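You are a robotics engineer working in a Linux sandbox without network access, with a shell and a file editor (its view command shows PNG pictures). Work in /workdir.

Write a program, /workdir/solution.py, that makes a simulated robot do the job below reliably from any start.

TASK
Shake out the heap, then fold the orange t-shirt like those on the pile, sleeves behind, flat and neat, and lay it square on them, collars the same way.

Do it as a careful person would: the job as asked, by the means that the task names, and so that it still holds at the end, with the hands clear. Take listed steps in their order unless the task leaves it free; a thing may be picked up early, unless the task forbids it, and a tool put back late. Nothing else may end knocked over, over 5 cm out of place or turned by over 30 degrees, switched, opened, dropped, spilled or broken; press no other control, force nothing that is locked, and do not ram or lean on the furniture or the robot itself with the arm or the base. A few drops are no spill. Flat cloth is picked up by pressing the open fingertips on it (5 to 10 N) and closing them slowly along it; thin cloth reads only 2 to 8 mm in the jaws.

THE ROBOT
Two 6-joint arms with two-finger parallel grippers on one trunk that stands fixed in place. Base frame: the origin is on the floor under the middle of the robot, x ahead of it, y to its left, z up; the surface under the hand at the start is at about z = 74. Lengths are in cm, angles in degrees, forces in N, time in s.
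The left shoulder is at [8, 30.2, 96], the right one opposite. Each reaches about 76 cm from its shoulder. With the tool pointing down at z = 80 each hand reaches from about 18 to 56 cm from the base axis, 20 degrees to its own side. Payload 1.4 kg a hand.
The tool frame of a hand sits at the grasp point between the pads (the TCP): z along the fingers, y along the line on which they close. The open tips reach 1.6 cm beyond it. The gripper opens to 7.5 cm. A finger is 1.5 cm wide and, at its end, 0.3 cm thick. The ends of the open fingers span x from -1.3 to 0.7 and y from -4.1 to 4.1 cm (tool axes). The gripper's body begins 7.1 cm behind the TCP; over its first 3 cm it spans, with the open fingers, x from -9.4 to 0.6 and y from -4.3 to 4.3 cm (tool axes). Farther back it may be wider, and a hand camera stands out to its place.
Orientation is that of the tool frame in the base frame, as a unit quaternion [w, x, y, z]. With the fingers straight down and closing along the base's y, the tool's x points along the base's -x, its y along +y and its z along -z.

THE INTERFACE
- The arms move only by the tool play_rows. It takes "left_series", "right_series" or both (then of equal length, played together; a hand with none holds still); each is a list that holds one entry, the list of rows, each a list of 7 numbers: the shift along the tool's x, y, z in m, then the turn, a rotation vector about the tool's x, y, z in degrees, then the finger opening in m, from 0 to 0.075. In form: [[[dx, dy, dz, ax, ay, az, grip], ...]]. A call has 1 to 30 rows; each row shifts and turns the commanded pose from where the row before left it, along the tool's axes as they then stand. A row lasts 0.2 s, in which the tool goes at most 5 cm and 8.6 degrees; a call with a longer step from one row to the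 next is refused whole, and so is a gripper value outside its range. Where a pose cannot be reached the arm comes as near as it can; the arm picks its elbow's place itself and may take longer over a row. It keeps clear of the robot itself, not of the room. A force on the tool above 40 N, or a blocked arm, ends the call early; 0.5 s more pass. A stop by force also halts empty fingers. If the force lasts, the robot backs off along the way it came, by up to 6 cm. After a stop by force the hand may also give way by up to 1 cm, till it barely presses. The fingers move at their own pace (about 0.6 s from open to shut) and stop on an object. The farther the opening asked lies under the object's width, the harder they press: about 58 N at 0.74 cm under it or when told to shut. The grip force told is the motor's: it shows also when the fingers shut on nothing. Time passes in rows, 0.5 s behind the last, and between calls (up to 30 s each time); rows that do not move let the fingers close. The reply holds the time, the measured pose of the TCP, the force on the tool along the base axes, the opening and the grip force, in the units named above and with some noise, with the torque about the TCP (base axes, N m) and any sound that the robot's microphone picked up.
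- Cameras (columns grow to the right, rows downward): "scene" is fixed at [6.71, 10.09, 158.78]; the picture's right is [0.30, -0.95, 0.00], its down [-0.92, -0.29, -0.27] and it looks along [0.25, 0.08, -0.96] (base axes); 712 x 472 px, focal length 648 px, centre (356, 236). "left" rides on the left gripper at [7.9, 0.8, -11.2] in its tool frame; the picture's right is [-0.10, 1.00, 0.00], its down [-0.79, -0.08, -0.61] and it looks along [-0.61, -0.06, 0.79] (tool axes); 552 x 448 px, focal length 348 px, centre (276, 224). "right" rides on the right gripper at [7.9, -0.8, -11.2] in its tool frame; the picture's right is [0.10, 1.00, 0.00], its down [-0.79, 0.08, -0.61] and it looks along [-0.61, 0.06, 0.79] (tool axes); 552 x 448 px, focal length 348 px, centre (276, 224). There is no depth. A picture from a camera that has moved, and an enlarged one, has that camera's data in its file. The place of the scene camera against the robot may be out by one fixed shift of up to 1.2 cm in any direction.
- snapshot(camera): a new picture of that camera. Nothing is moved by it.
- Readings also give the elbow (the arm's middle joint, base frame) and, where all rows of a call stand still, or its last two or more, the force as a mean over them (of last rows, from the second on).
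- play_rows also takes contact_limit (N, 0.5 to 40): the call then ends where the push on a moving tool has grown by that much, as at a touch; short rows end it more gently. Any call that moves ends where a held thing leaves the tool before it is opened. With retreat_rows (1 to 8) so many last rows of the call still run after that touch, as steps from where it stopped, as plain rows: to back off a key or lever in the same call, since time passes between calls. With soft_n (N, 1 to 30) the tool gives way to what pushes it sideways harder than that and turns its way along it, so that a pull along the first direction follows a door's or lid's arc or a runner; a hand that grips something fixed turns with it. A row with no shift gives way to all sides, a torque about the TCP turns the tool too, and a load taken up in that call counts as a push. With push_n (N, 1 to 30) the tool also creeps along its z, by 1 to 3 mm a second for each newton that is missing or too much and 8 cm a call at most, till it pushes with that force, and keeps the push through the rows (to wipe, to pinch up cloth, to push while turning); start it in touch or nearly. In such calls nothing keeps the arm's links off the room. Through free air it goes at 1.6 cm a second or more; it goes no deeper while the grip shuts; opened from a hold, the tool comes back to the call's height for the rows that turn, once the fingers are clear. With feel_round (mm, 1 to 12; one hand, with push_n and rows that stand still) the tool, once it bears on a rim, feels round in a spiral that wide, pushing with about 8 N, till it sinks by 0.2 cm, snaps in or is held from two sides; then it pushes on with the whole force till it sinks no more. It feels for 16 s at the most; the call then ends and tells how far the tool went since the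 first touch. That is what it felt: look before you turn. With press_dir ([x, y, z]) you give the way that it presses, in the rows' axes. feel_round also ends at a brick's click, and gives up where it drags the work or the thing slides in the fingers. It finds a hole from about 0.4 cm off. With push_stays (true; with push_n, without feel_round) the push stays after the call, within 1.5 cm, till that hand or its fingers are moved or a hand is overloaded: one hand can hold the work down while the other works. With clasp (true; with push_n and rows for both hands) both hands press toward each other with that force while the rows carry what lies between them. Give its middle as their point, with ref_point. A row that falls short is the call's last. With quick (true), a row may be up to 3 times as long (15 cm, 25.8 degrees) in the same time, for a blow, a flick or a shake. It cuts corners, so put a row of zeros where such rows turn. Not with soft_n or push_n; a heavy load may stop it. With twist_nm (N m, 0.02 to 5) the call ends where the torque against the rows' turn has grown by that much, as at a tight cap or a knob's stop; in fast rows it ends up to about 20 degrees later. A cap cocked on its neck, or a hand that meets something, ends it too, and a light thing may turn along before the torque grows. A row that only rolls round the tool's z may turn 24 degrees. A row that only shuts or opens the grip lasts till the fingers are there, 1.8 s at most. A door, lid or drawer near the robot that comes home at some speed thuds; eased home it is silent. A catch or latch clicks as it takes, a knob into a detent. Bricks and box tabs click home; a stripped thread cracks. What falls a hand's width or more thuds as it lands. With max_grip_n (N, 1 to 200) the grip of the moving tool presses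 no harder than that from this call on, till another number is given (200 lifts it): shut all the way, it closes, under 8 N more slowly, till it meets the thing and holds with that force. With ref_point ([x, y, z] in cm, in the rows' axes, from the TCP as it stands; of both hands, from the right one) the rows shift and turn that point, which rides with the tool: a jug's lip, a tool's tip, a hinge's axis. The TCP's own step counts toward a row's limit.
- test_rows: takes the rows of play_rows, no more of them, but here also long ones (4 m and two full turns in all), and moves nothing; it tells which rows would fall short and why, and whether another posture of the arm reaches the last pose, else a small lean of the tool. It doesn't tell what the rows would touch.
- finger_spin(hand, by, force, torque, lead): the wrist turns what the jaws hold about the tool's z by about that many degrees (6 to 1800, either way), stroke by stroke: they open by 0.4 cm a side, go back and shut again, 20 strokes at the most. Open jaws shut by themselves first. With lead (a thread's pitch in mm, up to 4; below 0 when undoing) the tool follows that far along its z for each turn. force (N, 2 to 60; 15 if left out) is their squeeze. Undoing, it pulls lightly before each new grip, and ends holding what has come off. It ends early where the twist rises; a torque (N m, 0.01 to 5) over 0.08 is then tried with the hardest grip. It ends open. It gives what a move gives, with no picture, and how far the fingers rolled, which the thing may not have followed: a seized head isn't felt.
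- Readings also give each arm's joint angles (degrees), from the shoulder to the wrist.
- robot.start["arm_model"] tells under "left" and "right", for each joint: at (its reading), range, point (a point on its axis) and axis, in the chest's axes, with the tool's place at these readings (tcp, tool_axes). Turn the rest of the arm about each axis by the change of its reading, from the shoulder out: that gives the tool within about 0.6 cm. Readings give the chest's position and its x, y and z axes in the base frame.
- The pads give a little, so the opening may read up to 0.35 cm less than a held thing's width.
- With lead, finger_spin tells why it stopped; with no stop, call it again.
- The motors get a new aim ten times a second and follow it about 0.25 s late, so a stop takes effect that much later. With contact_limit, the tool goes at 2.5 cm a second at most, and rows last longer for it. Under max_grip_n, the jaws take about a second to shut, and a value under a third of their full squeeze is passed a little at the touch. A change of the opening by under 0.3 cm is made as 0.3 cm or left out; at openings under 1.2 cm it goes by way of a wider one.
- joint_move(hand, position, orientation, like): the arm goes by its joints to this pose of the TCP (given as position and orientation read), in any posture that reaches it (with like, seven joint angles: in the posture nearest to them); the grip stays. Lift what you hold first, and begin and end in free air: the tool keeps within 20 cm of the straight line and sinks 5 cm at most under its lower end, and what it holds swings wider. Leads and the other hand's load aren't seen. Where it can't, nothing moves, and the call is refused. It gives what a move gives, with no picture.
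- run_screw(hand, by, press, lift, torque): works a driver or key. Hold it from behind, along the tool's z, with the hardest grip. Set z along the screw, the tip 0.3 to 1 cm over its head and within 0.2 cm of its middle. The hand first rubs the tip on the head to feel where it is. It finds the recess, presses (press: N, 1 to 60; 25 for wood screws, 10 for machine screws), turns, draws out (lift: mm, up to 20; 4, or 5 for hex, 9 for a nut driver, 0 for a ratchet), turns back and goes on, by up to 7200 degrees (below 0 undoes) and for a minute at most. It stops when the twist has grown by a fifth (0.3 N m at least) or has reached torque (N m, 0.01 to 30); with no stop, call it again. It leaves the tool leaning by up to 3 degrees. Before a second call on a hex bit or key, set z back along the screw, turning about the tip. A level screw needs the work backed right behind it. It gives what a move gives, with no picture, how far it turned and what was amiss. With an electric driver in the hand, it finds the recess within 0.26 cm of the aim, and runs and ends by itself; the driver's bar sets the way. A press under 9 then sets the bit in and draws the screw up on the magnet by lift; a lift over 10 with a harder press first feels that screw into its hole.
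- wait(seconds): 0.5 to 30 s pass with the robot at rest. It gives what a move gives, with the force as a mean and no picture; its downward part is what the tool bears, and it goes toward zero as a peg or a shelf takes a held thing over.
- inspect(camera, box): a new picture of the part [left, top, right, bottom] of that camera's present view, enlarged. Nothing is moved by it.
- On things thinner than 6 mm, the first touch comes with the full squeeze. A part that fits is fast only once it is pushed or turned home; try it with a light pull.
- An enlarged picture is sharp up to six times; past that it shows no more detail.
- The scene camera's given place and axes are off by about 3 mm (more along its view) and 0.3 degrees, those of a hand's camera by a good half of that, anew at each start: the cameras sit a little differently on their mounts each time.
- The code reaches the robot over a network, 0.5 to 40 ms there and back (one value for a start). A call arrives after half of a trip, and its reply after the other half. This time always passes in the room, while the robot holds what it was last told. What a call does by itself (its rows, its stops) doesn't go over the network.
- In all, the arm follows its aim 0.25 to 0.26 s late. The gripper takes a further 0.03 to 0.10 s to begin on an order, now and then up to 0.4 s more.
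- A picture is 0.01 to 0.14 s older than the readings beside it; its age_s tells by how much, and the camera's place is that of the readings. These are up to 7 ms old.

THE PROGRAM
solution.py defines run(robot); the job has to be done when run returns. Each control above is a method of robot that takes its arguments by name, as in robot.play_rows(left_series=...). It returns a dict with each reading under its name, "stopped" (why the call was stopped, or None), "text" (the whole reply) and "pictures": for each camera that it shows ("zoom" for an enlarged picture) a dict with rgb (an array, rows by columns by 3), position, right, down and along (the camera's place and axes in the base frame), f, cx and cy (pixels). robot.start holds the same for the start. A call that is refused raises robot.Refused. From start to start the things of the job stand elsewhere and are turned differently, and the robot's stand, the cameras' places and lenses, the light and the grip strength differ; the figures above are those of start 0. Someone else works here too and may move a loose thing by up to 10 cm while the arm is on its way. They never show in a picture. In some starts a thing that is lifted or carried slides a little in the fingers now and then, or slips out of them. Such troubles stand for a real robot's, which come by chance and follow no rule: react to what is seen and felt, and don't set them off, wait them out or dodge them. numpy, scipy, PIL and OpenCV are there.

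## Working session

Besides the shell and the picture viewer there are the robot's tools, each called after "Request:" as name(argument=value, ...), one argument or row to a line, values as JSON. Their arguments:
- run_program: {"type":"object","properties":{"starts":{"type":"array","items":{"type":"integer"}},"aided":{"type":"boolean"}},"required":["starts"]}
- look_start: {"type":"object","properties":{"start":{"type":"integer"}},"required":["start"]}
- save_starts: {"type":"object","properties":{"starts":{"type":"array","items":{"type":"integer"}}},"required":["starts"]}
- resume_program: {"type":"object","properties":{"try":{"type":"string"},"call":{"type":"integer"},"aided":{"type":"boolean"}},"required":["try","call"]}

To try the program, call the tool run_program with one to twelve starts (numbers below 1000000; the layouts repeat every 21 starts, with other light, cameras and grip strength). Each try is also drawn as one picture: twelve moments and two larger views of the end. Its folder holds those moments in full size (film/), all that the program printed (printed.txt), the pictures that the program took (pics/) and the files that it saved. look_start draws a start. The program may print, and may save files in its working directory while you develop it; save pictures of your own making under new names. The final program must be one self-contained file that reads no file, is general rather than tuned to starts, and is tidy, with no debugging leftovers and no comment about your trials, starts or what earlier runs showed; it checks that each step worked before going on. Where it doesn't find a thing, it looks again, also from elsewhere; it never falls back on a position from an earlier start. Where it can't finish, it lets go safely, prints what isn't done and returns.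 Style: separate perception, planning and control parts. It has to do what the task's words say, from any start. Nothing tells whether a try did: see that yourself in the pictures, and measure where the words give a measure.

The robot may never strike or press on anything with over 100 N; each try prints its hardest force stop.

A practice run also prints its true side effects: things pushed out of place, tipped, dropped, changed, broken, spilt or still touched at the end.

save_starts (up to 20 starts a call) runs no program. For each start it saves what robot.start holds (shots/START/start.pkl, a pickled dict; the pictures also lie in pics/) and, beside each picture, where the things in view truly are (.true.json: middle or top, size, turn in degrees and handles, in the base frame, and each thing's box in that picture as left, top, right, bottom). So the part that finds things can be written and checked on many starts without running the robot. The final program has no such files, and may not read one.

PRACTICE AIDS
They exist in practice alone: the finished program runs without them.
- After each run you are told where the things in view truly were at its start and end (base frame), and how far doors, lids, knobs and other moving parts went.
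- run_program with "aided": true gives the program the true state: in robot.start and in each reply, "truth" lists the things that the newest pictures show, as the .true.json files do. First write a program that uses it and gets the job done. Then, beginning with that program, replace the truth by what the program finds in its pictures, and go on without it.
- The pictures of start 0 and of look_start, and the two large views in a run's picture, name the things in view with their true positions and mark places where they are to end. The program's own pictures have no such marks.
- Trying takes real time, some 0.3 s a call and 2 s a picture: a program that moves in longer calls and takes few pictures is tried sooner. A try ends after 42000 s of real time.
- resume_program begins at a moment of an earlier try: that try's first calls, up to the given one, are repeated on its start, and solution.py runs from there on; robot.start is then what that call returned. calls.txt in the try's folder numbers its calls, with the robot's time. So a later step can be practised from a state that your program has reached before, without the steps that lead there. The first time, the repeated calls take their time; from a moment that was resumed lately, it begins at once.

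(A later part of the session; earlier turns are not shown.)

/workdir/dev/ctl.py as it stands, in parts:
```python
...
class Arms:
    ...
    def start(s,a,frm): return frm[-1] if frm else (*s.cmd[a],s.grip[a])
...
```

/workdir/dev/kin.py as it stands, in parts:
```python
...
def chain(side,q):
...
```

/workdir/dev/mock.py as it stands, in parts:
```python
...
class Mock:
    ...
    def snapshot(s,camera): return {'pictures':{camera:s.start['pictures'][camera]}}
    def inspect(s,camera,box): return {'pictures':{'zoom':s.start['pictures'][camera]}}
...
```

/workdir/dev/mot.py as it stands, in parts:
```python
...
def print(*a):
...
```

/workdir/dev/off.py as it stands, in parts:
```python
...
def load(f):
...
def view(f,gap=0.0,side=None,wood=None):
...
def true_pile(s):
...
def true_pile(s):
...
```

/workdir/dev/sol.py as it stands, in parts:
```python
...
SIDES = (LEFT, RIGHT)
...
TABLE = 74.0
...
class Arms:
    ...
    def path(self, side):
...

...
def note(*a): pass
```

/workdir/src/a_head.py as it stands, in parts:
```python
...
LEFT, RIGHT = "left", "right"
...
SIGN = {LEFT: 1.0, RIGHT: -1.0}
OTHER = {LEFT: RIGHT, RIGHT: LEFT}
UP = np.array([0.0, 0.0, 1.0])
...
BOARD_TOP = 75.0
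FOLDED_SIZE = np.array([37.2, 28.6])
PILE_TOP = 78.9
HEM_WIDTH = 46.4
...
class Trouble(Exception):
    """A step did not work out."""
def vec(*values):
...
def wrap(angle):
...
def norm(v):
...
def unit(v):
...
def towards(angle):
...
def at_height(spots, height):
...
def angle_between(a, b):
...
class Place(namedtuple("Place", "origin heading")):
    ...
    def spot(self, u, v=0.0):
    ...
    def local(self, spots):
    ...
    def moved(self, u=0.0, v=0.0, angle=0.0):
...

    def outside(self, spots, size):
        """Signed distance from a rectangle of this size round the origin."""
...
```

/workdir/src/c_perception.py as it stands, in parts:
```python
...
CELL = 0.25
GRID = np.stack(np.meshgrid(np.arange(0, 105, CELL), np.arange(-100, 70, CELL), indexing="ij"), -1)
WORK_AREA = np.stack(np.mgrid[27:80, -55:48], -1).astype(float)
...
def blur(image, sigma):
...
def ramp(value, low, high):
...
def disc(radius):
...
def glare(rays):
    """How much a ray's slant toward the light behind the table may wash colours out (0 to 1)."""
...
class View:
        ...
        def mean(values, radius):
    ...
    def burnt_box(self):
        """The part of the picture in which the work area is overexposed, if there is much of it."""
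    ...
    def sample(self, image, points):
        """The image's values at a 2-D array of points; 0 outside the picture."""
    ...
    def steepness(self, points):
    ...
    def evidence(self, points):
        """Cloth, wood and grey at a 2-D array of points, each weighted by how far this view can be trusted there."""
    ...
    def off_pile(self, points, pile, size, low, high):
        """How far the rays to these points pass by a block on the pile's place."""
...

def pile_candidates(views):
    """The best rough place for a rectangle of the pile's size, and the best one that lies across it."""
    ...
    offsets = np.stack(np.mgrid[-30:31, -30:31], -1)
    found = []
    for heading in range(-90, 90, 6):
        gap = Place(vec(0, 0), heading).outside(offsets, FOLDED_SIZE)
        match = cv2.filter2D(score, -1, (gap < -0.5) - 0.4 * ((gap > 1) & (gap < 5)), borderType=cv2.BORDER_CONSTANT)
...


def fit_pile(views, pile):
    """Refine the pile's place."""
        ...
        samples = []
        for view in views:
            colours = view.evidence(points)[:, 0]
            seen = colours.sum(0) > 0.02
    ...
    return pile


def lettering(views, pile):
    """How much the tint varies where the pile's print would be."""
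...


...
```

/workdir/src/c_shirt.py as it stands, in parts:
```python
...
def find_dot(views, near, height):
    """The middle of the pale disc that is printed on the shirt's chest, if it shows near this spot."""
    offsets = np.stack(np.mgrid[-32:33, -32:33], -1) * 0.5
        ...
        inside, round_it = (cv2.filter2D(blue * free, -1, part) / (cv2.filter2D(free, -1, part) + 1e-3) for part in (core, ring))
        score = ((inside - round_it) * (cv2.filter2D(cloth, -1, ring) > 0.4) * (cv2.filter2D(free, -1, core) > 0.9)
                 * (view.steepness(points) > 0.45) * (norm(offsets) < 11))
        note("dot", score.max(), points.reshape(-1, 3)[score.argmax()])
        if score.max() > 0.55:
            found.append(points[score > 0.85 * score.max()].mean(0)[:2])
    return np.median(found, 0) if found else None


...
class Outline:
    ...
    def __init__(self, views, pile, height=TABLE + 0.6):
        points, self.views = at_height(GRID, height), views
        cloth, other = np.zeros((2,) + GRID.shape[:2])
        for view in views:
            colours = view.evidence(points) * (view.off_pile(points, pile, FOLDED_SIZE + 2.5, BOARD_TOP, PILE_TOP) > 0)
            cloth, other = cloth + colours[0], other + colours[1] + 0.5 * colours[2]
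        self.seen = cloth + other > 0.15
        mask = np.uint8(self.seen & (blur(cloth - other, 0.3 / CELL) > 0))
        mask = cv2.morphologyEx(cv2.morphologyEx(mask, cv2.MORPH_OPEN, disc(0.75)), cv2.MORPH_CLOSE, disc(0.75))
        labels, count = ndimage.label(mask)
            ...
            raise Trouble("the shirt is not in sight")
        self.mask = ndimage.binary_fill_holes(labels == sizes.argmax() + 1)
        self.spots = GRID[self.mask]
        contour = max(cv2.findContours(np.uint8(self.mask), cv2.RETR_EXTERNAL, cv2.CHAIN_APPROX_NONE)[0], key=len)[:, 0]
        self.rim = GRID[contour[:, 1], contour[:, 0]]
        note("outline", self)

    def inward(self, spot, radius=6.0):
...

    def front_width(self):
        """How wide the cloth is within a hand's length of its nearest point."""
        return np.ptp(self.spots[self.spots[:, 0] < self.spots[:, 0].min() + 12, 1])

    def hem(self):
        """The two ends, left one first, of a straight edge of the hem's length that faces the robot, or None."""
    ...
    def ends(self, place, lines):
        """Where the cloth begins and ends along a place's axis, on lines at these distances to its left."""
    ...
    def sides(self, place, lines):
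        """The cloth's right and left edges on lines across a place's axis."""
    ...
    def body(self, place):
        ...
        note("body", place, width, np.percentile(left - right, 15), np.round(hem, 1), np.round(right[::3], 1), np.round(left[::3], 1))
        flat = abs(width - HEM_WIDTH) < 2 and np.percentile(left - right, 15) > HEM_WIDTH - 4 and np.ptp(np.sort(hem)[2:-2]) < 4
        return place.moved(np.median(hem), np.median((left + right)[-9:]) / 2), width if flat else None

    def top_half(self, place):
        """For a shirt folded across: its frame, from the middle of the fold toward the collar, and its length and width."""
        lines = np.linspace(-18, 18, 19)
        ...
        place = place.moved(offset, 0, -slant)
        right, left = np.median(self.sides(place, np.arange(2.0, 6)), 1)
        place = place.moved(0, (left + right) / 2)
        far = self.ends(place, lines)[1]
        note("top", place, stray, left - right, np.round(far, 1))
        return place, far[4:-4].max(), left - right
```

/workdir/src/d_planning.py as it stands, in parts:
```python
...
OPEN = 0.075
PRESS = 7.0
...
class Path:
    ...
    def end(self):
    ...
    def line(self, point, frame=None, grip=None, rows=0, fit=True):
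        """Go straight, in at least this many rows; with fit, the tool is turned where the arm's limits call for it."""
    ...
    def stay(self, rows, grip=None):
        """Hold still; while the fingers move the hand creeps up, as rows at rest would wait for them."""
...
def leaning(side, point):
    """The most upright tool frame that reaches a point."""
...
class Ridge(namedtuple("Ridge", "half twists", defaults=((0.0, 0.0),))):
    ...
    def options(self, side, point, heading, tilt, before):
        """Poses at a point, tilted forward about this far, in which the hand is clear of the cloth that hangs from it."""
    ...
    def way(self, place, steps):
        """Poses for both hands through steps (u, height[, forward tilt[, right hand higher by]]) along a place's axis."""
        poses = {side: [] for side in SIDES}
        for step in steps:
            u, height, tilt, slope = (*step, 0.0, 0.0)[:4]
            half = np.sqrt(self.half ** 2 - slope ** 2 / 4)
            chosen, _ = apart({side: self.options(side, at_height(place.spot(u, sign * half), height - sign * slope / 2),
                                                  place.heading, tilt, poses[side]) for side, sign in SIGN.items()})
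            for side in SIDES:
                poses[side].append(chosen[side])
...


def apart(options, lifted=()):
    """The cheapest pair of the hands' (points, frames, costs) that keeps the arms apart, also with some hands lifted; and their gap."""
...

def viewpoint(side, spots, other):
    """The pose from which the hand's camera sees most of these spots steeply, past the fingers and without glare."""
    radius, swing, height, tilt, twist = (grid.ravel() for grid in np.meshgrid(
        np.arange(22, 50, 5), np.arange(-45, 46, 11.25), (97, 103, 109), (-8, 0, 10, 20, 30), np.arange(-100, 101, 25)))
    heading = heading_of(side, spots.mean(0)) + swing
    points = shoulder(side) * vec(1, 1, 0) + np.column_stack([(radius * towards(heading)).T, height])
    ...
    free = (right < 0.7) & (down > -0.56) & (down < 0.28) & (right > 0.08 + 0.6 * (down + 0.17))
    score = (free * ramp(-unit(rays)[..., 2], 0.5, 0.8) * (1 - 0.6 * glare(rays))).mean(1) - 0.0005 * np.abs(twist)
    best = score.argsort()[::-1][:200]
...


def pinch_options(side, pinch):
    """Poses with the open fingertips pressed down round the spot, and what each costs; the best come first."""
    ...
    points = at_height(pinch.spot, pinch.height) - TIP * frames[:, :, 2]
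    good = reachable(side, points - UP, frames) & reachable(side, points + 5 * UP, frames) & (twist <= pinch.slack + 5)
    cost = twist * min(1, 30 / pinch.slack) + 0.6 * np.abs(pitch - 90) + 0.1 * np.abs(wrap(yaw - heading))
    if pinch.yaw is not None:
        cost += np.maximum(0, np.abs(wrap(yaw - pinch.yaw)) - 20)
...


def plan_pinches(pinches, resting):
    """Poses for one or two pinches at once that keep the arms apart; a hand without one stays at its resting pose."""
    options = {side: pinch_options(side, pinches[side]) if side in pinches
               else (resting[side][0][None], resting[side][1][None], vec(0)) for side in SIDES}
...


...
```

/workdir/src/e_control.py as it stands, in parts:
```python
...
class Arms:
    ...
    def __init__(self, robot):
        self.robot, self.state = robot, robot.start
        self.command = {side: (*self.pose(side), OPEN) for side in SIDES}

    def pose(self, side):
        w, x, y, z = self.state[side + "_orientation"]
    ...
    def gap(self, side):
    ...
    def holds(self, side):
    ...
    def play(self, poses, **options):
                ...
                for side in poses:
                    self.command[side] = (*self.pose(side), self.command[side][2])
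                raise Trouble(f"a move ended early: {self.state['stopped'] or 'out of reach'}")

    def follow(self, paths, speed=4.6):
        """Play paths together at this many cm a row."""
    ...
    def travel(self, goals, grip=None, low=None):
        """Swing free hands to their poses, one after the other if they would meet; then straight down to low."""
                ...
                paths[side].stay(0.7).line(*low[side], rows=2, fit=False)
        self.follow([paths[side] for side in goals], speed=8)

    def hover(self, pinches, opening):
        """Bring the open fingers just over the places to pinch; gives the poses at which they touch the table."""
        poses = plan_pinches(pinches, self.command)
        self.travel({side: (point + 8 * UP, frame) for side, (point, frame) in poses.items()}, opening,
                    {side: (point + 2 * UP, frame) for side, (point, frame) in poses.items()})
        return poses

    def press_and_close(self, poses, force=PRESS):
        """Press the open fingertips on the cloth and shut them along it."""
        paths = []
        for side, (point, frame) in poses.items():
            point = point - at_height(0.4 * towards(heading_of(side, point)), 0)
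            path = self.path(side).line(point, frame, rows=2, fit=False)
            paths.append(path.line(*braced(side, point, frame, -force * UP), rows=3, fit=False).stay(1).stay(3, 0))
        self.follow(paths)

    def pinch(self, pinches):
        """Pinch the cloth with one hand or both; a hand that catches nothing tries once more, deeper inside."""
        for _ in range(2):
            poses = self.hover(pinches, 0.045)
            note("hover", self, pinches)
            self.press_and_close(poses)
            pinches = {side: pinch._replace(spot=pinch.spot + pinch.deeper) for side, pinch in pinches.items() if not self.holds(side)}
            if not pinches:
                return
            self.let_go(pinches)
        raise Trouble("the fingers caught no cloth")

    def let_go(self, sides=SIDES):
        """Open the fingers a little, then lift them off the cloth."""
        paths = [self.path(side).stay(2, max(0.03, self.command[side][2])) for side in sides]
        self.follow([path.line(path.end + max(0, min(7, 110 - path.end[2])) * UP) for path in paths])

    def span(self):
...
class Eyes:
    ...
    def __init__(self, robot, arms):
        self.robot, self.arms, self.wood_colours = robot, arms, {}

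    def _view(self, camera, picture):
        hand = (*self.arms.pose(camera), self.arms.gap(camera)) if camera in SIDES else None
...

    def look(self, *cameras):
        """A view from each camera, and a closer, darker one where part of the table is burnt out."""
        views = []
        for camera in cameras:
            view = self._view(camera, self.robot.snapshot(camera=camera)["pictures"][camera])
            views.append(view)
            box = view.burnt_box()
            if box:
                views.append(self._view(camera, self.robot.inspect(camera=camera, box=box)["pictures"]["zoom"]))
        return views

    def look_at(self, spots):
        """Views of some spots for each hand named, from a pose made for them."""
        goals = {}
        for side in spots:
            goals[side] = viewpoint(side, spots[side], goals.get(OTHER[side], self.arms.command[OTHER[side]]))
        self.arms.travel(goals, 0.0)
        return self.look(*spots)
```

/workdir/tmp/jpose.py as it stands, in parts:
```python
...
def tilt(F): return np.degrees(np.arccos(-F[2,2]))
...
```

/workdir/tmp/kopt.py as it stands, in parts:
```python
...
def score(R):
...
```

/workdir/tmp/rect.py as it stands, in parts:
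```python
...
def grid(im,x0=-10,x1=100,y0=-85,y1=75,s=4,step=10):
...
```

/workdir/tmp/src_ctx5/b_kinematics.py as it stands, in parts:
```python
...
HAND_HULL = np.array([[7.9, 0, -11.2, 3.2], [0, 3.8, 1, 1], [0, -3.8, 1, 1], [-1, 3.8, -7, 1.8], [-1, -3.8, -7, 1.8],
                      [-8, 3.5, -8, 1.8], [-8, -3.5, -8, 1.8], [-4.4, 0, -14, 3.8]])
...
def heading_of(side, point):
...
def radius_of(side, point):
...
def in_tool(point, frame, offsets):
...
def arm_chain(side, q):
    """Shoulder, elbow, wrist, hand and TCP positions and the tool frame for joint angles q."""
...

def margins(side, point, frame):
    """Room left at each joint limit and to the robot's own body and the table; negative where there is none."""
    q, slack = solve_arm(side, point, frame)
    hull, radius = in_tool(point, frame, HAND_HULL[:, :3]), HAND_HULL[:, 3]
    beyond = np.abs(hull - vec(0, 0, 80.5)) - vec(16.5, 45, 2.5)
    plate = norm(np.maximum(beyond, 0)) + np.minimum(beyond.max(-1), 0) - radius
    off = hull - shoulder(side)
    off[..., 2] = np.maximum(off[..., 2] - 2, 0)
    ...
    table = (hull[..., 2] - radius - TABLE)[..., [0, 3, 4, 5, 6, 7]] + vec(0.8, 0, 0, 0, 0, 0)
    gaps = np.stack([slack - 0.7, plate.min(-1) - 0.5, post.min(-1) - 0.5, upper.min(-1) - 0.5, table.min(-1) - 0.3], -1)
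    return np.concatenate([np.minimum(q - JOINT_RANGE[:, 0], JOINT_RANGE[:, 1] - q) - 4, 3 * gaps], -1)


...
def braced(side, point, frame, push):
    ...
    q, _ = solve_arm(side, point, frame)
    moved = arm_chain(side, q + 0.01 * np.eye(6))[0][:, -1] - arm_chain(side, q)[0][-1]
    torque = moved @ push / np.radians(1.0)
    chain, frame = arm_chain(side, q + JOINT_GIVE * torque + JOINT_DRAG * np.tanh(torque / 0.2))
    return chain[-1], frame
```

View /workdir/tmp/m.png

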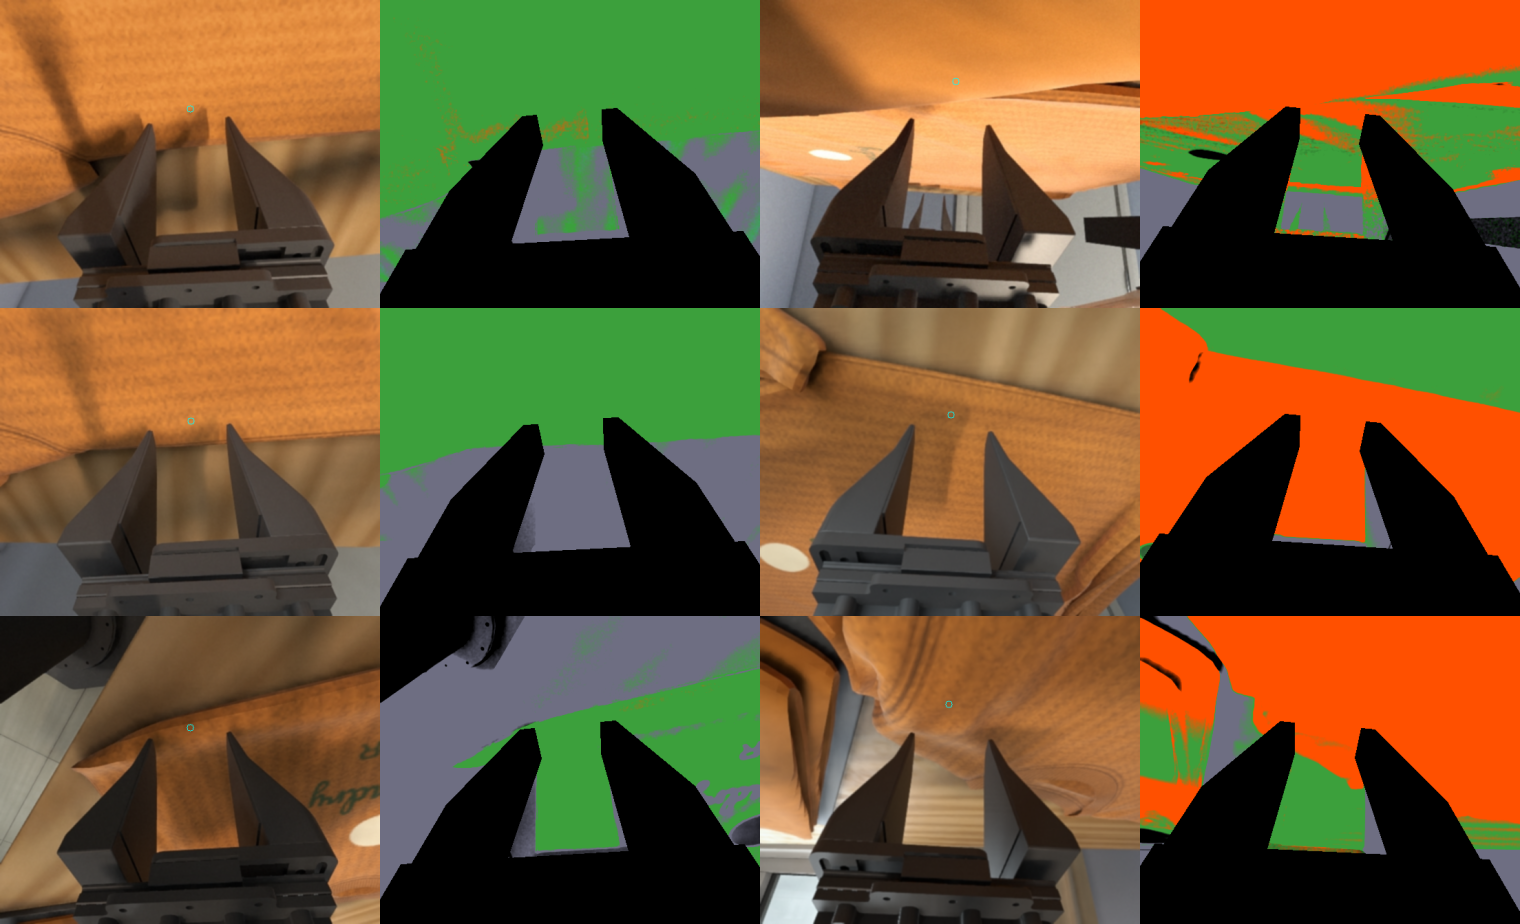

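```bash
cd /workdir && ls shots/5/pics; cat > tmp/wc.py <<'E'
import sys; sys.path.insert(0,'/workdir/dev')
from off import *
np.set_printoptions(precision=2)
for s in range(0,41):
    d=f'/workdir/shots/{s}/pics/'
    if not os.path.exists(d): continue
    S=view(glob.glob(d+'*scene.png')[0]); P=at_height(WORK_AREA,TABLE); w=cv2.erode(S.sample(S.wood,P),np.ones((7,7)))>.8; out=f'{s} {S.wood_colour}'
    for side in SIDES:
        v=view(glob.glob(d+f'*{side}.png')[0],7.5); ok=w&(v.sample(v.free,P)>.9)&(v.steepness(P)>.6)&(v.sample(v.rgb,P)[...,0]<235)
        ref=np.median(v.sample(v.tint,P)[ok],0) if ok.sum()>30 else None
        out+=f' | {side[0]} {v.wood_colour} n{ok.sum()} d {None if ref is None or v.wood_colour is None else v.wood_colour-ref}'
    print(out)
E
python3 tmp/wc.py; grep -A1 "press_and" runs/041_start73/log.txt | tail -3 | cut -c1-250
```

```text
000_left.json
000_left.png
000_left.true.json
000_right.json
000_right.png
000_right.true.json
000_scene.json
000_scene.png
000_scene.true.json
0 [0.3  0.42] | l [0.24 0.4 ] n367 d [-0.   -0.01] | r [0.26 0.42] n220 d [0.01 0.02]
1 [0.25 0.39] | l [0.24 0.39] n600 d [0.01 0.  ] | r [0.27 0.38] n295 d [ 0.   -0.02]
2 [0.26 0.42] | l [0.25 0.41] n714 d [ 0. -0.] | r None n34 d None
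3 [0.23 0.38] | l [0.23 0.39] n752 d [0. 0.] | r [0.29 0.45] n70 d [0.05 0.02]
4 [0.26 0.44] | l [0.27 0.46] n60 d [0.03 0.05] | r [0.28 0.44] n185 d [0. 0.]
5 [0.29 0.45] | l [0.27 0.43] n630 d [0.01 0.01] | r [0.27 0.47] n27 d None
6 [0.31 0.47] | l [0.27 0.47] n689 d [0. 0.] | r [0.26 0.45] n197 d [ 0. -0.]
7 [0.19 0.34] | l [0.29 0.41] n215 d [0.04 0.07] | r [0.2  0.36] n414 d [-0.01 -0.03]
8 [0.28 0.46] | l [0.27 0.46] n332 d [ 0.01 -0.  ] | r [0.29 0.49] n113 d [-0.01 -0.01]
9 [0.22 0.39] | l [0.25 0.38] n200 d [-0.01 -0.02] | r [0.31 0.51] n95 d [0.03 0.08]
10 [0.31 0.53] | l [0.31 0.52] n1002 d [0.01 0.  ] | r [0.26 0.47] n72 d [-0.04 -0.08]
11 [0.2  0.34] | l [0.22 0.38] n734 d [ 0. -0.] | r [0.22 0.35] n438 d [-0.01 -0.03]
12 [0.24 0.44] | l [0.26 0.45] n299 d [-0.   -0.01] | r [0.24 0.43] n699 d [-0.   -0.01]
13 [0.26 0.4 ] | l [0.26 0.41] n267 d [ 0.01 -0.  ] | r [0.23 0.37] n274 d [0. 0.]
14 [0.19 0.34] | l [0.21 0.34] n876 d [0.01 0.02] | r [0.19 0.37] n126 d [0.02 0.01]
15 [0.28 0.36] | l [0.22 0.35] n321 d [0.01 0.02] | r [0.26 0.35] n385 d [ 0. -0.]
16 [0.31 0.41] | l [0.27 0.41] n433 d [0.   0.01] | r [0.31 0.51] n8 d None
17 [0.28 0.43] | l [0.28 0.44] n391 d [ 0.01 -0.  ] | r [0.44 0.49] n467 d [-0.01 -0.02]
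18 [0.31 0.46] | l [0.29 0.41] n911 d [-0.   -0.01] | r [0.29 0.42] n192 d [-0.   -0.01]
19 [0.3  0.46] | l [0.3  0.47] n448 d [ 0.01 -0.  ] | r [0.25 0.37] n351 d [-0.02 -0.02]
20 [0.27 0.43] | l [0.27 0.43] n607 d [0. 0.] | r [0.21 0.39] n340 d [-0.   -0.01]
21 [0.32 0.42] | l [0.26 0.39] n248 d [0.01 0.02] | r [0.31 0.43] n111 d [0.05 0.08]
22 [0.3  0.45] | l [0.33 0.47] n553 d [0.   0.01] | r [0.28 0.45] n185 d [ 0.   -0.01]
23 [0.25 0.41] | l [0.24 0.41] n383 d [ 0.   -0.01] | r [0.25 0.39] n365 d [-0.   -0.01]
24 [0.3  0.43] | l [0.31 0.4 ] n754 d [0.   0.01] | r [0.36 0.51] n69 d [0.01 0.  ]
25 [0.22 0.37] | l [0.18 0.36] n509 d [0.   0.01] | r [0.19 0.35] n426 d [-0.   -0.01]
26 [0.22 0.35] | l [0.19 0.32] n956 d [-0.  0.] | r None n2 d None
27 [0.2  0.39] | l [0.2 0.4] n764 d [-0.   -0.01] | r [0.22 0.38] n112 d [-0.03 -0.03]
28 [0.24 0.38] | l [0.23 0.38] n816 d [0.01 0.02] | r [0.24 0.41] n105 d [ 0.   -0.01]
29 [0.18 0.34] | l [0.28 0.39] n560 d [0. 0.] | r [0.27 0.39] n188 d [0.02 0.03]
30 [0.19 0.38] | l [0.21 0.38] n851 d [0.01 0.01] | r [0.32 0.57] n112 d [0.06 0.11]
31 [0.29 0.41] | l [0.27 0.38] n626 d [ 0. -0.] | r [0.28 0.45] n110 d [-0.01 -0.02]
32 [0.24 0.4 ] | l [0.26 0.41] n592 d [0.01 0.  ] | r [0.2  0.33] n270 d [-0.02 -0.04]
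33 [0.29 0.44] | l [0.26 0.42] n150 d [-0. -0.] | r [0.28 0.44] n692 d [ 0. -0.]
34 [0.27 0.44] | l [0.26 0.41] n591 d [0.01 0.01] | r [0.29 0.46] n87 d [0.02 0.01]
35 [0.24 0.35] | l [0.27 0.38] n859 d [0.01 0.01] | r [0.2  0.38] n113 d [ 0. -0.]
36 [0.23 0.4 ] | l [0.29 0.44] n730 d [0.   0.01] | r [0.29 0.47] n105 d [0.02 0.01]
37 [0.35 0.46] | l [0.29 0.42] n225 d [-0.01 -0.01] | r [0.23 0.43] n225 d [-0.01  0.  ]
38 [0.28 0.42] | l [0.24 0.39] n435 d [ 0. -0.] | r [0.28 0.43] n459 d [-0.01  0.01]
39 [0.24 0.38] | l [0.24 0.39] n824 d [ 0. -0.] | r [0.26 0.43] n147 d [-0.01 -0.02]
--
#76 [press_and_close<pinch<fold_across] 57s t=121.9 | l [56.7 35.7 75.7] e[ 2.4 -0.1  3.5] 6d F[2 1 9] g0.28 | r [56.1 -6.9 75.6] e[2.5 1.5 4.6] 7d F[ 3  1 10] g0.34
   ridge Ridge(half=np.float64(20.892127854218607), twists=(np.float64(91.75742809470631), np.float64(90.33169306183748)))
```

```bash
cd /workdir && cp -r src tmp/src_ctx6 && python3 - <<'E'
def edit(p,*pairs):
    s=open(p).read()
    for a,b in pairs:
        assert s.count(a)==1,(p,a,s.count(a))
        s=s.replace(a,b)
    open(p,'w').write(s)

edit('src/b_kinematics.py',
('''def margins(side, point, frame):
''','''def plate_gap(point, frame):
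    """Gap between the hand and the plate that carries the arms."""
    beyond = np.abs(in_tool(point, frame, HAND_HULL[:, :3]) - vec(0, 0, 80.5)) - vec(16.5, 45, 2.5)
    return (norm(np.maximum(beyond, 0)) + np.minimum(beyond.max(-1), 0) - HAND_HULL[:, 3]).min(-1)


def margins(side, point, frame):
'''),
('''    beyond = np.abs(hull - vec(0, 0, 80.5)) - vec(16.5, 45, 2.5)
    plate = norm(np.maximum(beyond, 0)) + np.minimum(beyond.max(-1), 0) - radius
''',''),
('''    gaps = np.stack([slack - 0.7, plate.min(-1) - 0.5, post.min(-1) - 0.5, upper.min(-1) - 0.5, table.min(-1) - 0.3], -1)
''','''    gaps = np.stack([slack - 0.2, plate_gap(point, frame), post.min(-1), upper.min(-1), table.min(-1) + 0.2], -1) - 0.5
'''),
('''    moved = arm_chain(side, q + 0.01 * np.eye(6))[0][:, -1] - arm_chain(side, q)[0][-1]
''','''    moved = arm_chain(side, q[..., None, :] + 0.01 * np.eye(6))[0][..., -1, :] - arm_chain(side, q)[0][..., -1:, :]
'''),
('''    return chain[-1], frame''','''    return chain[..., -1, :], frame'''))

edit('src/c_perception.py',
('''def pile_candidates(views):''','''def unseen(views, spots):
    """Which of these spots on the table show neither cloth nor wood."""
    return sum(view.evidence(at_height(spots, TABLE + 1)[None])[:2, 0].sum(0) for view in views) < 0.15


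def pile_candidates(views):'''),
('''def lettering(views, pile):''','''def overhang(views, pile):
    """The area of cloth that shows beside the pile."""
    points = at_height(GRID[::2, ::2], TABLE + 1)
    points = points[pile.outside(points, FOLDED_SIZE) < 12][None]
    cloth, wood, _ = sum(view.evidence(points) * (view.off_pile(points, pile, FOLDED_SIZE, TABLE, PILE_TOP + 3) > 2.5) for view in views)
    return (cloth > 2 * wood + 0.15).sum() * (2 * CELL) ** 2


def lettering(views, pile):'''))

edit('src/c_shirt.py',
('''    """The middle of the pale disc that is printed on the shirt's chest, if it shows near this spot."""''',
 '''    """The middle of the pale disc that is printed on the shirt's chest, from the first view that shows it near this spot."""'''),
('''    found = []
    for view in views:
        blue''','''    for view in views:
        blue'''),
('''        score = ((inside - round_it) * (cv2.filter2D(cloth, -1, ring) > 0.4) * (cv2.filter2D(free, -1, core) > 0.9)
                 * (view.steepness(points) > 0.45) * (norm(offsets) < 11))
''','''        score = ((inside - round_it) * (cv2.filter2D(cloth, -1, ring) > 0.4) * (cv2.filter2D(free, -1, core) > 0.6)
                 * (view.steepness(points) > 0.45) * (norm(offsets) < 11))
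'''),
('''        if score.max() > 0.55:
            found.append(points[score > 0.85 * score.max()].mean(0)[:2])
    return np.median(found, 0) if found else None
''','''        if score.max() > 0.55 and cv2.filter2D(free, -1, ring).flat[score.argmax()] > 0.75:
            return points[score > 0.85 * score.max()].mean(0)[:2]
    return None
'''),
('''        cloth, other = np.zeros((2,) + GRID.shape[:2])
        for view in views:
            colours = view.evidence(points) * (view.off_pile(points, pile, FOLDED_SIZE + 2.5, BOARD_TOP, PILE_TOP) > 0)
            cloth, other = cloth + colours[0], other + colours[1] + 0.5 * colours[2]
        self.seen = cloth + other > 0.15
        mask = np.uint8(self.seen & (blur(cloth - other, 0.3 / CELL) > 0))
''','''        cloth, wood, grey = sum(view.evidence(points) * (view.off_pile(points, pile, FOLDED_SIZE + 2.5, BOARD_TOP, PILE_TOP) > 0)
                                for view in views)
        mask = np.uint8((cloth + wood > 0.15) & (blur(cloth - wood - 0.3 * grey, 0.3 / CELL) > 0))
'''),
('''        self.mask = ndimage.binary_fill_holes(labels == sizes.argmax() + 1)
        self.spots = GRID[self.mask]
        contour = max(cv2.findContours(np.uint8(self.mask), cv2.RETR_EXTERNAL, cv2.CHAIN_APPROX_NONE)[0], key=len)[:, 0]
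        self.rim = GRID[contour[:, 1], contour[:, 0]]
        note("outline", self)
''','''        mask = ndimage.binary_fill_holes(labels == sizes.argmax() + 1)
        rim = tuple(max(cv2.findContours(np.uint8(mask), cv2.RETR_EXTERNAL, cv2.CHAIN_APPROX_NONE)[0], key=len)[:, 0].T[::-1])
        self.spots, self.rim = GRID[mask], GRID[rim]
        self.by_table = cv2.dilate(np.uint8((wood > 0.15) & ~mask), disc(1.5))[rim] > 0
'''),
('''    def front_width(self):
        """How wide the cloth is within a hand's length of its nearest point."""
        return np.ptp(self.spots[self.spots[:, 0] < self.spots[:, 0].min() + 12, 1])

''',''),
('''        flat = abs(width - HEM_WIDTH) < 2 and np.percentile(left - right, 15) > HEM_WIDTH - 4 and np.ptp(np.sort(hem)[2:-2]) < 4
''','''        flat = -2.6 < width - HEM_WIDTH < 2 and np.percentile(left - right, 15) > HEM_WIDTH - 5 and np.ptp(np.sort(hem)[2:-2]) < 4.5
'''),
('''        """For a shirt folded across: its frame, from the middle of the fold toward the collar, and its length and width."""''',
 '''        """For a shirt folded across: its frame, from the fold toward the collar, its length, and its right and left edges."""'''),
('''        right, left = np.median(self.sides(place, np.arange(2.0, 6)), 1)
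        place = place.moved(0, (left + right) / 2)
        far = self.ends(place, lines)[1]
        note("top", place, stray, left - right, np.round(far, 1))
        return place, far[4:-4].max(), left - right
''','''        right, left = np.median(self.sides(place, np.arange(2.0, 6)), 1)
        far = self.ends(place, lines)[1]
        note("top", place, stray, right, left, np.round(far, 1))
        return place, far[3:-3].max(), right, left
'''))

edit('src/d_planning.py',
('''        """Poses for both hands through steps (u, height[, forward tilt[, right hand higher by]]) along a place's axis."""''',
 '''        """Poses for both hands through steps (u, height[, forward tilt]) along a place's axis."""'''),
('''            u, height, tilt, slope = (*step, 0.0, 0.0)[:4]
            half = np.sqrt(self.half ** 2 - slope ** 2 / 4)
            chosen, _ = apart({side: self.options(side, at_height(place.spot(u, sign * half), height - sign * slope / 2),
                                                  place.heading, tilt, poses[side]) for side, sign in SIGN.items()})
''','''            u, height, tilt = (*step, 0.0)[:3]
            chosen, _ = apart({side: self.options(side, at_height(place.spot(u, sign * self.half), height), place.heading, tilt, poses[side])
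                               for side, sign in SIGN.items()})
'''),
('''def viewpoint(side, spots, other):
    """The pose from which the hand's camera sees most of these spots steeply, past the fingers and without glare."""
''','''def viewpoint(side, spots, wanted, other):
    """The pose from which the hand's camera sees most of these spots, above all the wanted ones, steeply and without glare."""
    weights = 1 / len(spots) + 1.5 * wanted / (wanted.sum() + 2)
'''),
('''    heading = heading_of(side, spots.mean(0)) + swing''','''    heading = heading_of(side, np.average(spots, 0, weights)) + swing'''),
('''    score = (free * ramp(-unit(rays)[..., 2], 0.5, 0.8) * (1 - 0.6 * glare(rays))).mean(1) - 0.0005 * np.abs(twist)''',
 '''    score = np.average(free * ramp(-unit(rays)[..., 2], 0.5, 0.8) * (1 - 0.6 * glare(rays)), 1, weights) - 0.0005 * np.abs(twist)'''),
('def pinch_options(side, pinch):','def pinch_options(side, pinch, pile):'),
('''    good = reachable(side, points - UP, frames) & reachable(side, points + 5 * UP, frames) & (twist <= pinch.slack + 5)
    cost = twist * min(1, 30 / pinch.slack) + 0.6 * np.abs(pitch - 90) + 0.1 * np.abs(wrap(yaw - heading))
''','''    good = (reachable(side, points - UP, frames) & reachable(side, points + 5 * UP, frames) & (twist <= pinch.slack + 5)
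            & (plate_gap(*braced(side, points, frames, -PRESS * UP)) > 0.9))
    hull, radius = in_tool(points, frames, HAND_HULL[:, :3]), HAND_HULL[:, 3]
    on_pile = np.clip(np.minimum(radius - pile.outside(hull, FOLDED_SIZE), radius + PILE_TOP - hull[..., 2]), 0, 4).max(-1)
    cost = twist * min(1, 30 / pinch.slack) + 0.6 * np.abs(pitch - 90) + 0.1 * np.abs(wrap(yaw - heading)) + 8 * on_pile
'''),
('def plan_pinches(pinches, resting):','def plan_pinches(pinches, resting, pile):'),
('pinch_options(side, pinches[side]) if','pinch_options(side, pinches[side], pile) if'))

edit('src/e_control.py',
('''        self.command = {side: (*self.pose(side), OPEN) for side in SIDES}
''','''        self.command = {side: (*self.pose(side), OPEN) for side in SIDES}
        self.adrift = set()  # hands whose commanded pose is known only roughly, as a move ended early
'''),
('''                    self.command[side] = (*self.pose(side), self.command[side][2])
                raise''','''                    self.command[side] = (*self.pose(side), min(OPEN, self.gap(side) / 100) * (self.gap(side) > 1.5))
                    self.adrift.add(side)
                raise'''),
('''        self.follow([paths[side] for side in goals], speed=8)

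    def hover(self, pinches, opening):
        """Bring the open fingers just over the places to pinch; gives the poses at which they touch the table."""
        poses = plan_pinches(pinches, self.command)
        self.travel({side: (point + 8 * UP, frame) for side, (point, frame) in poses.items()}, opening,
                    {side: (point + 2 * UP, frame) for side, (point, frame) in poses.items()})
        return poses

    def press_and_close(self, poses, force=PRESS):
''','''        self.follow([paths[side] for side in goals], speed=8)

    def anchor(self, side):
        """Tell a hand in free air its pose anew, if that has become uncertain."""
        if side in self.adrift:
            point, frame, _ = self.command[side]
            x, y, z, w = Rotation.from_matrix(frame).as_quat().tolist()
            try:
                self.state = self.robot.joint_move(hand=side, position=point.tolist(), orientation=[w, x, y, z],
                                                   like=list(self.state[side + "_joint angles"]))
            except self.robot.Refused:
                return
            note("anchored", side, self.pose(side)[0] - point, angle_between(self.pose(side)[1], frame))
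            self.adrift.remove(side)

    def hover(self, poses):
        """Bring the open fingers just over the poses at which they will pinch."""
        self.travel({side: (point + 8 * UP, frame) for side, (point, frame) in poses.items()}, 0.045,
                    {side: (point + 2 * UP, frame) for side, (point, frame) in poses.items()})

    def press_and_close(self, poses):
'''),
('''            path = self.path(side).line(point, frame, rows=2, fit=False)
            paths.append(path.line(*braced(side, point, frame, -force * UP), rows=3, fit=False).stay(1).stay(3, 0))
''','''            path = self.path(side).line(point + 1.8 * UP, frame, rows=1, fit=False).line(point, frame, rows=2, fit=False)
            paths.append(path.line(*braced(side, point, frame, -PRESS * UP), rows=3, fit=False).stay(1).stay(3, 0))
'''),
('''    def pinch(self, pinches):
        """Pinch the cloth with one hand or both; a hand that catches nothing tries once more, deeper inside."""
        for _ in range(2):
            poses = self.hover(pinches, 0.045)
            note("hover", self, pinches)
            self.press_and_close(poses)
            pinches = {side: pinch._replace(spot=pinch.spot + pinch.deeper) for side, pinch in pinches.items() if not self.holds(side)}
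            if not pinches:
                return
            self.let_go(pinches)
        raise Trouble("the fingers caught no cloth")

''',''),
('''        paths = [self.path(side).stay(2, max(0.03, self.command[side][2])) for side in sides]
        self.follow([path.line(path.end + max(0, min(7, 110 - path.end[2])) * UP) for path in paths])
''','''        paths = []
        for side in sides:
            path = self.path(side).stay(2, max(0.03, self.command[side][2]))
            back = np.clip(radius_of(side, path.end) - 60, 0, 5) * towards(heading_of(side, path.end))
            paths.append(path.line(path.end + at_height(-back, np.clip(110 - path.end[2], 0, 7))))
        self.follow(paths)
'''),
('''        self.robot, self.arms, self.wood_colours = robot, arms, {}
''','''        self.robot, self.arms, self.wood_colours = robot, arms, {}
        self._view(LEFT, robot.start["pictures"][LEFT])
'''),
('''    def look(self, *cameras):
        """A view from each camera, and a closer, darker one where part of the table is burnt out."""
        views = []
        for camera in cameras:
            view = self._view(camera, self.robot.snapshot(camera=camera)["pictures"][camera])
            views.append(view)
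            box = view.burnt_box()
            if box:
                views.append(self._view(camera, self.robot.inspect(camera=camera, box=box)["pictures"]["zoom"]))
        return views

    def look_at(self, spots):
        """Views of some spots for each hand named, from a pose made for them."""
        goals = {}
        for side in spots:
            goals[side] = viewpoint(side, spots[side], goals.get(OTHER[side], self.arms.command[OTHER[side]]))
        self.arms.travel(goals, 0.0)
        return self.look(*spots)''','''    def look(self, camera):
        """A view from a camera, and a closer, darker one where part of the table is burnt out."""
        views = [self._view(camera, self.robot.snapshot(camera=camera)["pictures"][camera])]
        box = views[0].burnt_box()
        if box:
            views.append(self._view(camera, self.robot.inspect(camera=camera, box=box)["pictures"]["zoom"]))
        return views

    def look_at(self, side, spots, wanted):
        """Views of some spots, above all the wanted ones, from a pose of the hand that is made for them."""
        self.arms.travel({side: viewpoint(side, spots, wanted, self.arms.command[OTHER[side]])}, 0.0)
        return self.look(side)

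    def look_down(self, side, point):
        """Views from just above a point, where the slant of the hand's camera matters least."""
        self.arms.travel({side: (point + 8 * UP, leaning(side, point + 8 * UP))}, OPEN)
        return self.look(side)'''))

edit('src/a_head.py',
('''    def outside(self, spots, size):''','''    def grid(self, size, count):
        """Spots all over a rectangle of this size round the origin."""
        parts = np.linspace(-0.5, 0.5, count)
        return np.array([self.spot(u * size[0], v * size[1]) for u in parts for v in parts])

    def outside(self, spots, size):'''))
E
python3 build.py; cat > tmp/pd.py <<'E'
import sys; sys.path.insert(0,'/workdir/dev')
from off import *
D=[]
for s in range(41):
    d=f'/workdir/shots/{s}/pics/'; P=true_pile(s)
    if not os.path.exists(d) or P is None: continue
    S=view(glob.glob(d+'*scene.png')[0]); dot=find_dot([S],P.spot(-2.7),PILE_TOP)
    if dot is not None:
        F=fit_pile([S],P); D.append([*P.local(dot),*F.local(dot),F.heading-P.heading]); print(s,np.array(D[-1]))
print(np.median(D,0),np.std(D,0))
E
python3 tmp/pd.py; grep -n "joint angles\|joint_angles" -r dev/mock.py dev/*.py | head -5; python3 - <<'E'
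import pickle
r=pickle.load(open('/workdir/shots/5/start.pkl','rb')); print([k for k in r])
E
```

```text
3 [-2.2  2.2 -2.6  1.5 -2. ]
5 [-3.5  0.8 -2.9 -0.1 -1.6]
8 [-3.3  0.6 -2.7  0.5 -1.5]
10 [-2.7 -0.9 -1.8  0.4 -1.5]
14 [-2.9  0.8 -1.6  0.3 -0.9]
26 [-3.2  0.4 -3.4  0.1 -1.4]
28 [-2.4 -0.3 -2.2  0.3 -1.6]
31 [-2.4  0.6 -2.8  0.4 -1.3]
34 [-2.5  0.1 -1.9  0.2 -2.5]
35 [-1.8  0.9 -0.8  0.1 -1.1]
36 [-2.6 -0.3 -3.1 -0.3 -1.5]
39 [-2.9  0.3 -2.5  0.3 -2.2]
[-2.6  0.5 -2.5  0.3 -1.5] [0.5 0.7 0.7 0.4 0.4]
dev/kin.py:44:def joints(r,side): q=r[side+'_joint angles']; return np.array([q[0],q[1],q[3],q[4],q[5],q[6]])
dev/sol.py:152:    """Shoulder, elbow, wrist, hand and TCP positions and the tool frame for joint angles q."""
dev/sol.py:1024:                                                   like=list(self.state[side + "_joint angles"]))
['stopped', 'text', 'clock', 'left_position', 'left_orientation', 'left_wrist_force', 'left_ft_torque', 'left_finger_gap', 'left_gripper_force', 'left_joint angles', 'left_elbow', 'right_position', 'right_orientation', 'right_wrist_force', 'right_ft_torque', 'right_finger_gap', 'right_gripper_force', 'right_joint angles', 'right_elbow', 'chest position', 'chest axes', 'pictures', 'arm_model']
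```

```bash
cd /workdir && cat dev/mock.py
```

```text
"dry run: python3 dev/mock.py START  (kinematics only; pictures are rendered from a toy world)"
import sys, pickle, json, runpy, os, numpy as np
sys.path.insert(0,'/workdir/dev')
from off import *
class Refused(Exception): pass
class Mock:
    Refused=Refused
    def __init__(s,i):
        s.start=pickle.load(open(f'/workdir/shots/{i}/start.pkl','rb')); s.clock=0; s.i=i; s.pose={}; s.held={}
        for a in SIDES:
            w,x,y,z=s.start[a+'_orientation']; s.pose[a]=[vec(*s.start[a+'_position']),Rotation.from_quat([x,y,z,w]).as_matrix(),.075]
    def reply(s):
        r=dict(s.start); r['pictures']={}; r['text']=''; r['clock']=round(s.clock,1); r['stopped']=None
        for a,(p,R,g) in s.pose.items():
            q=Rotation.from_matrix(R).as_quat(); r[a+'_position']=list(p); r[a+'_orientation']=[q[3],*q[:3]]; r[a+'_finger_gap']=max(g*100,0.3*s.held.get(a,0))
        return r
    def play_rows(s,left_series=None,right_series=None,quick=False,**kw):
        for a,ser in (('left',left_series),('right',right_series)):
            if ser is None: continue
            rows=ser[0]; assert 1<=len(rows)<=30; k=3 if quick else 1
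            for i,row in enumerate(rows):
                if np.linalg.norm(row[:3])>.05*k+1e-9 or np.linalg.norm(row[3:6])>8.6*k or not 0<=row[6]<=.075: raise Refused(f'{a} {i} {row}')
                p,R,g=s.pose[a]; s.held[a]=row[6]==0 and (s.held.get(a,0) or (g>0 and p[2]<82)); s.pose[a]=[p+R@vec(*row[:3])*100,R@Rotation.from_rotvec(row[3:6],degrees=True).as_matrix(),row[6]]
        s.clock+=.2*len(rows)+.5
        return s.reply()
    def wait(s,seconds): s.clock+=seconds; return s.reply()
    def snapshot(s,camera): return {'pictures':{camera:s.start['pictures'][camera]}}
    def inspect(s,camera,box): return {'pictures':{'zoom':s.start['pictures'][camera]}}
if __name__=='__main__':
    G={}; exec(open('/workdir/solution.py').read(),G); G['START']=int(sys.argv[1]); G['true_pile']=true_pile
    if len(sys.argv)>2: exec(open(sys.argv[2]).read(),G)
    G['run'](Mock(int(sys.argv[1])))
```

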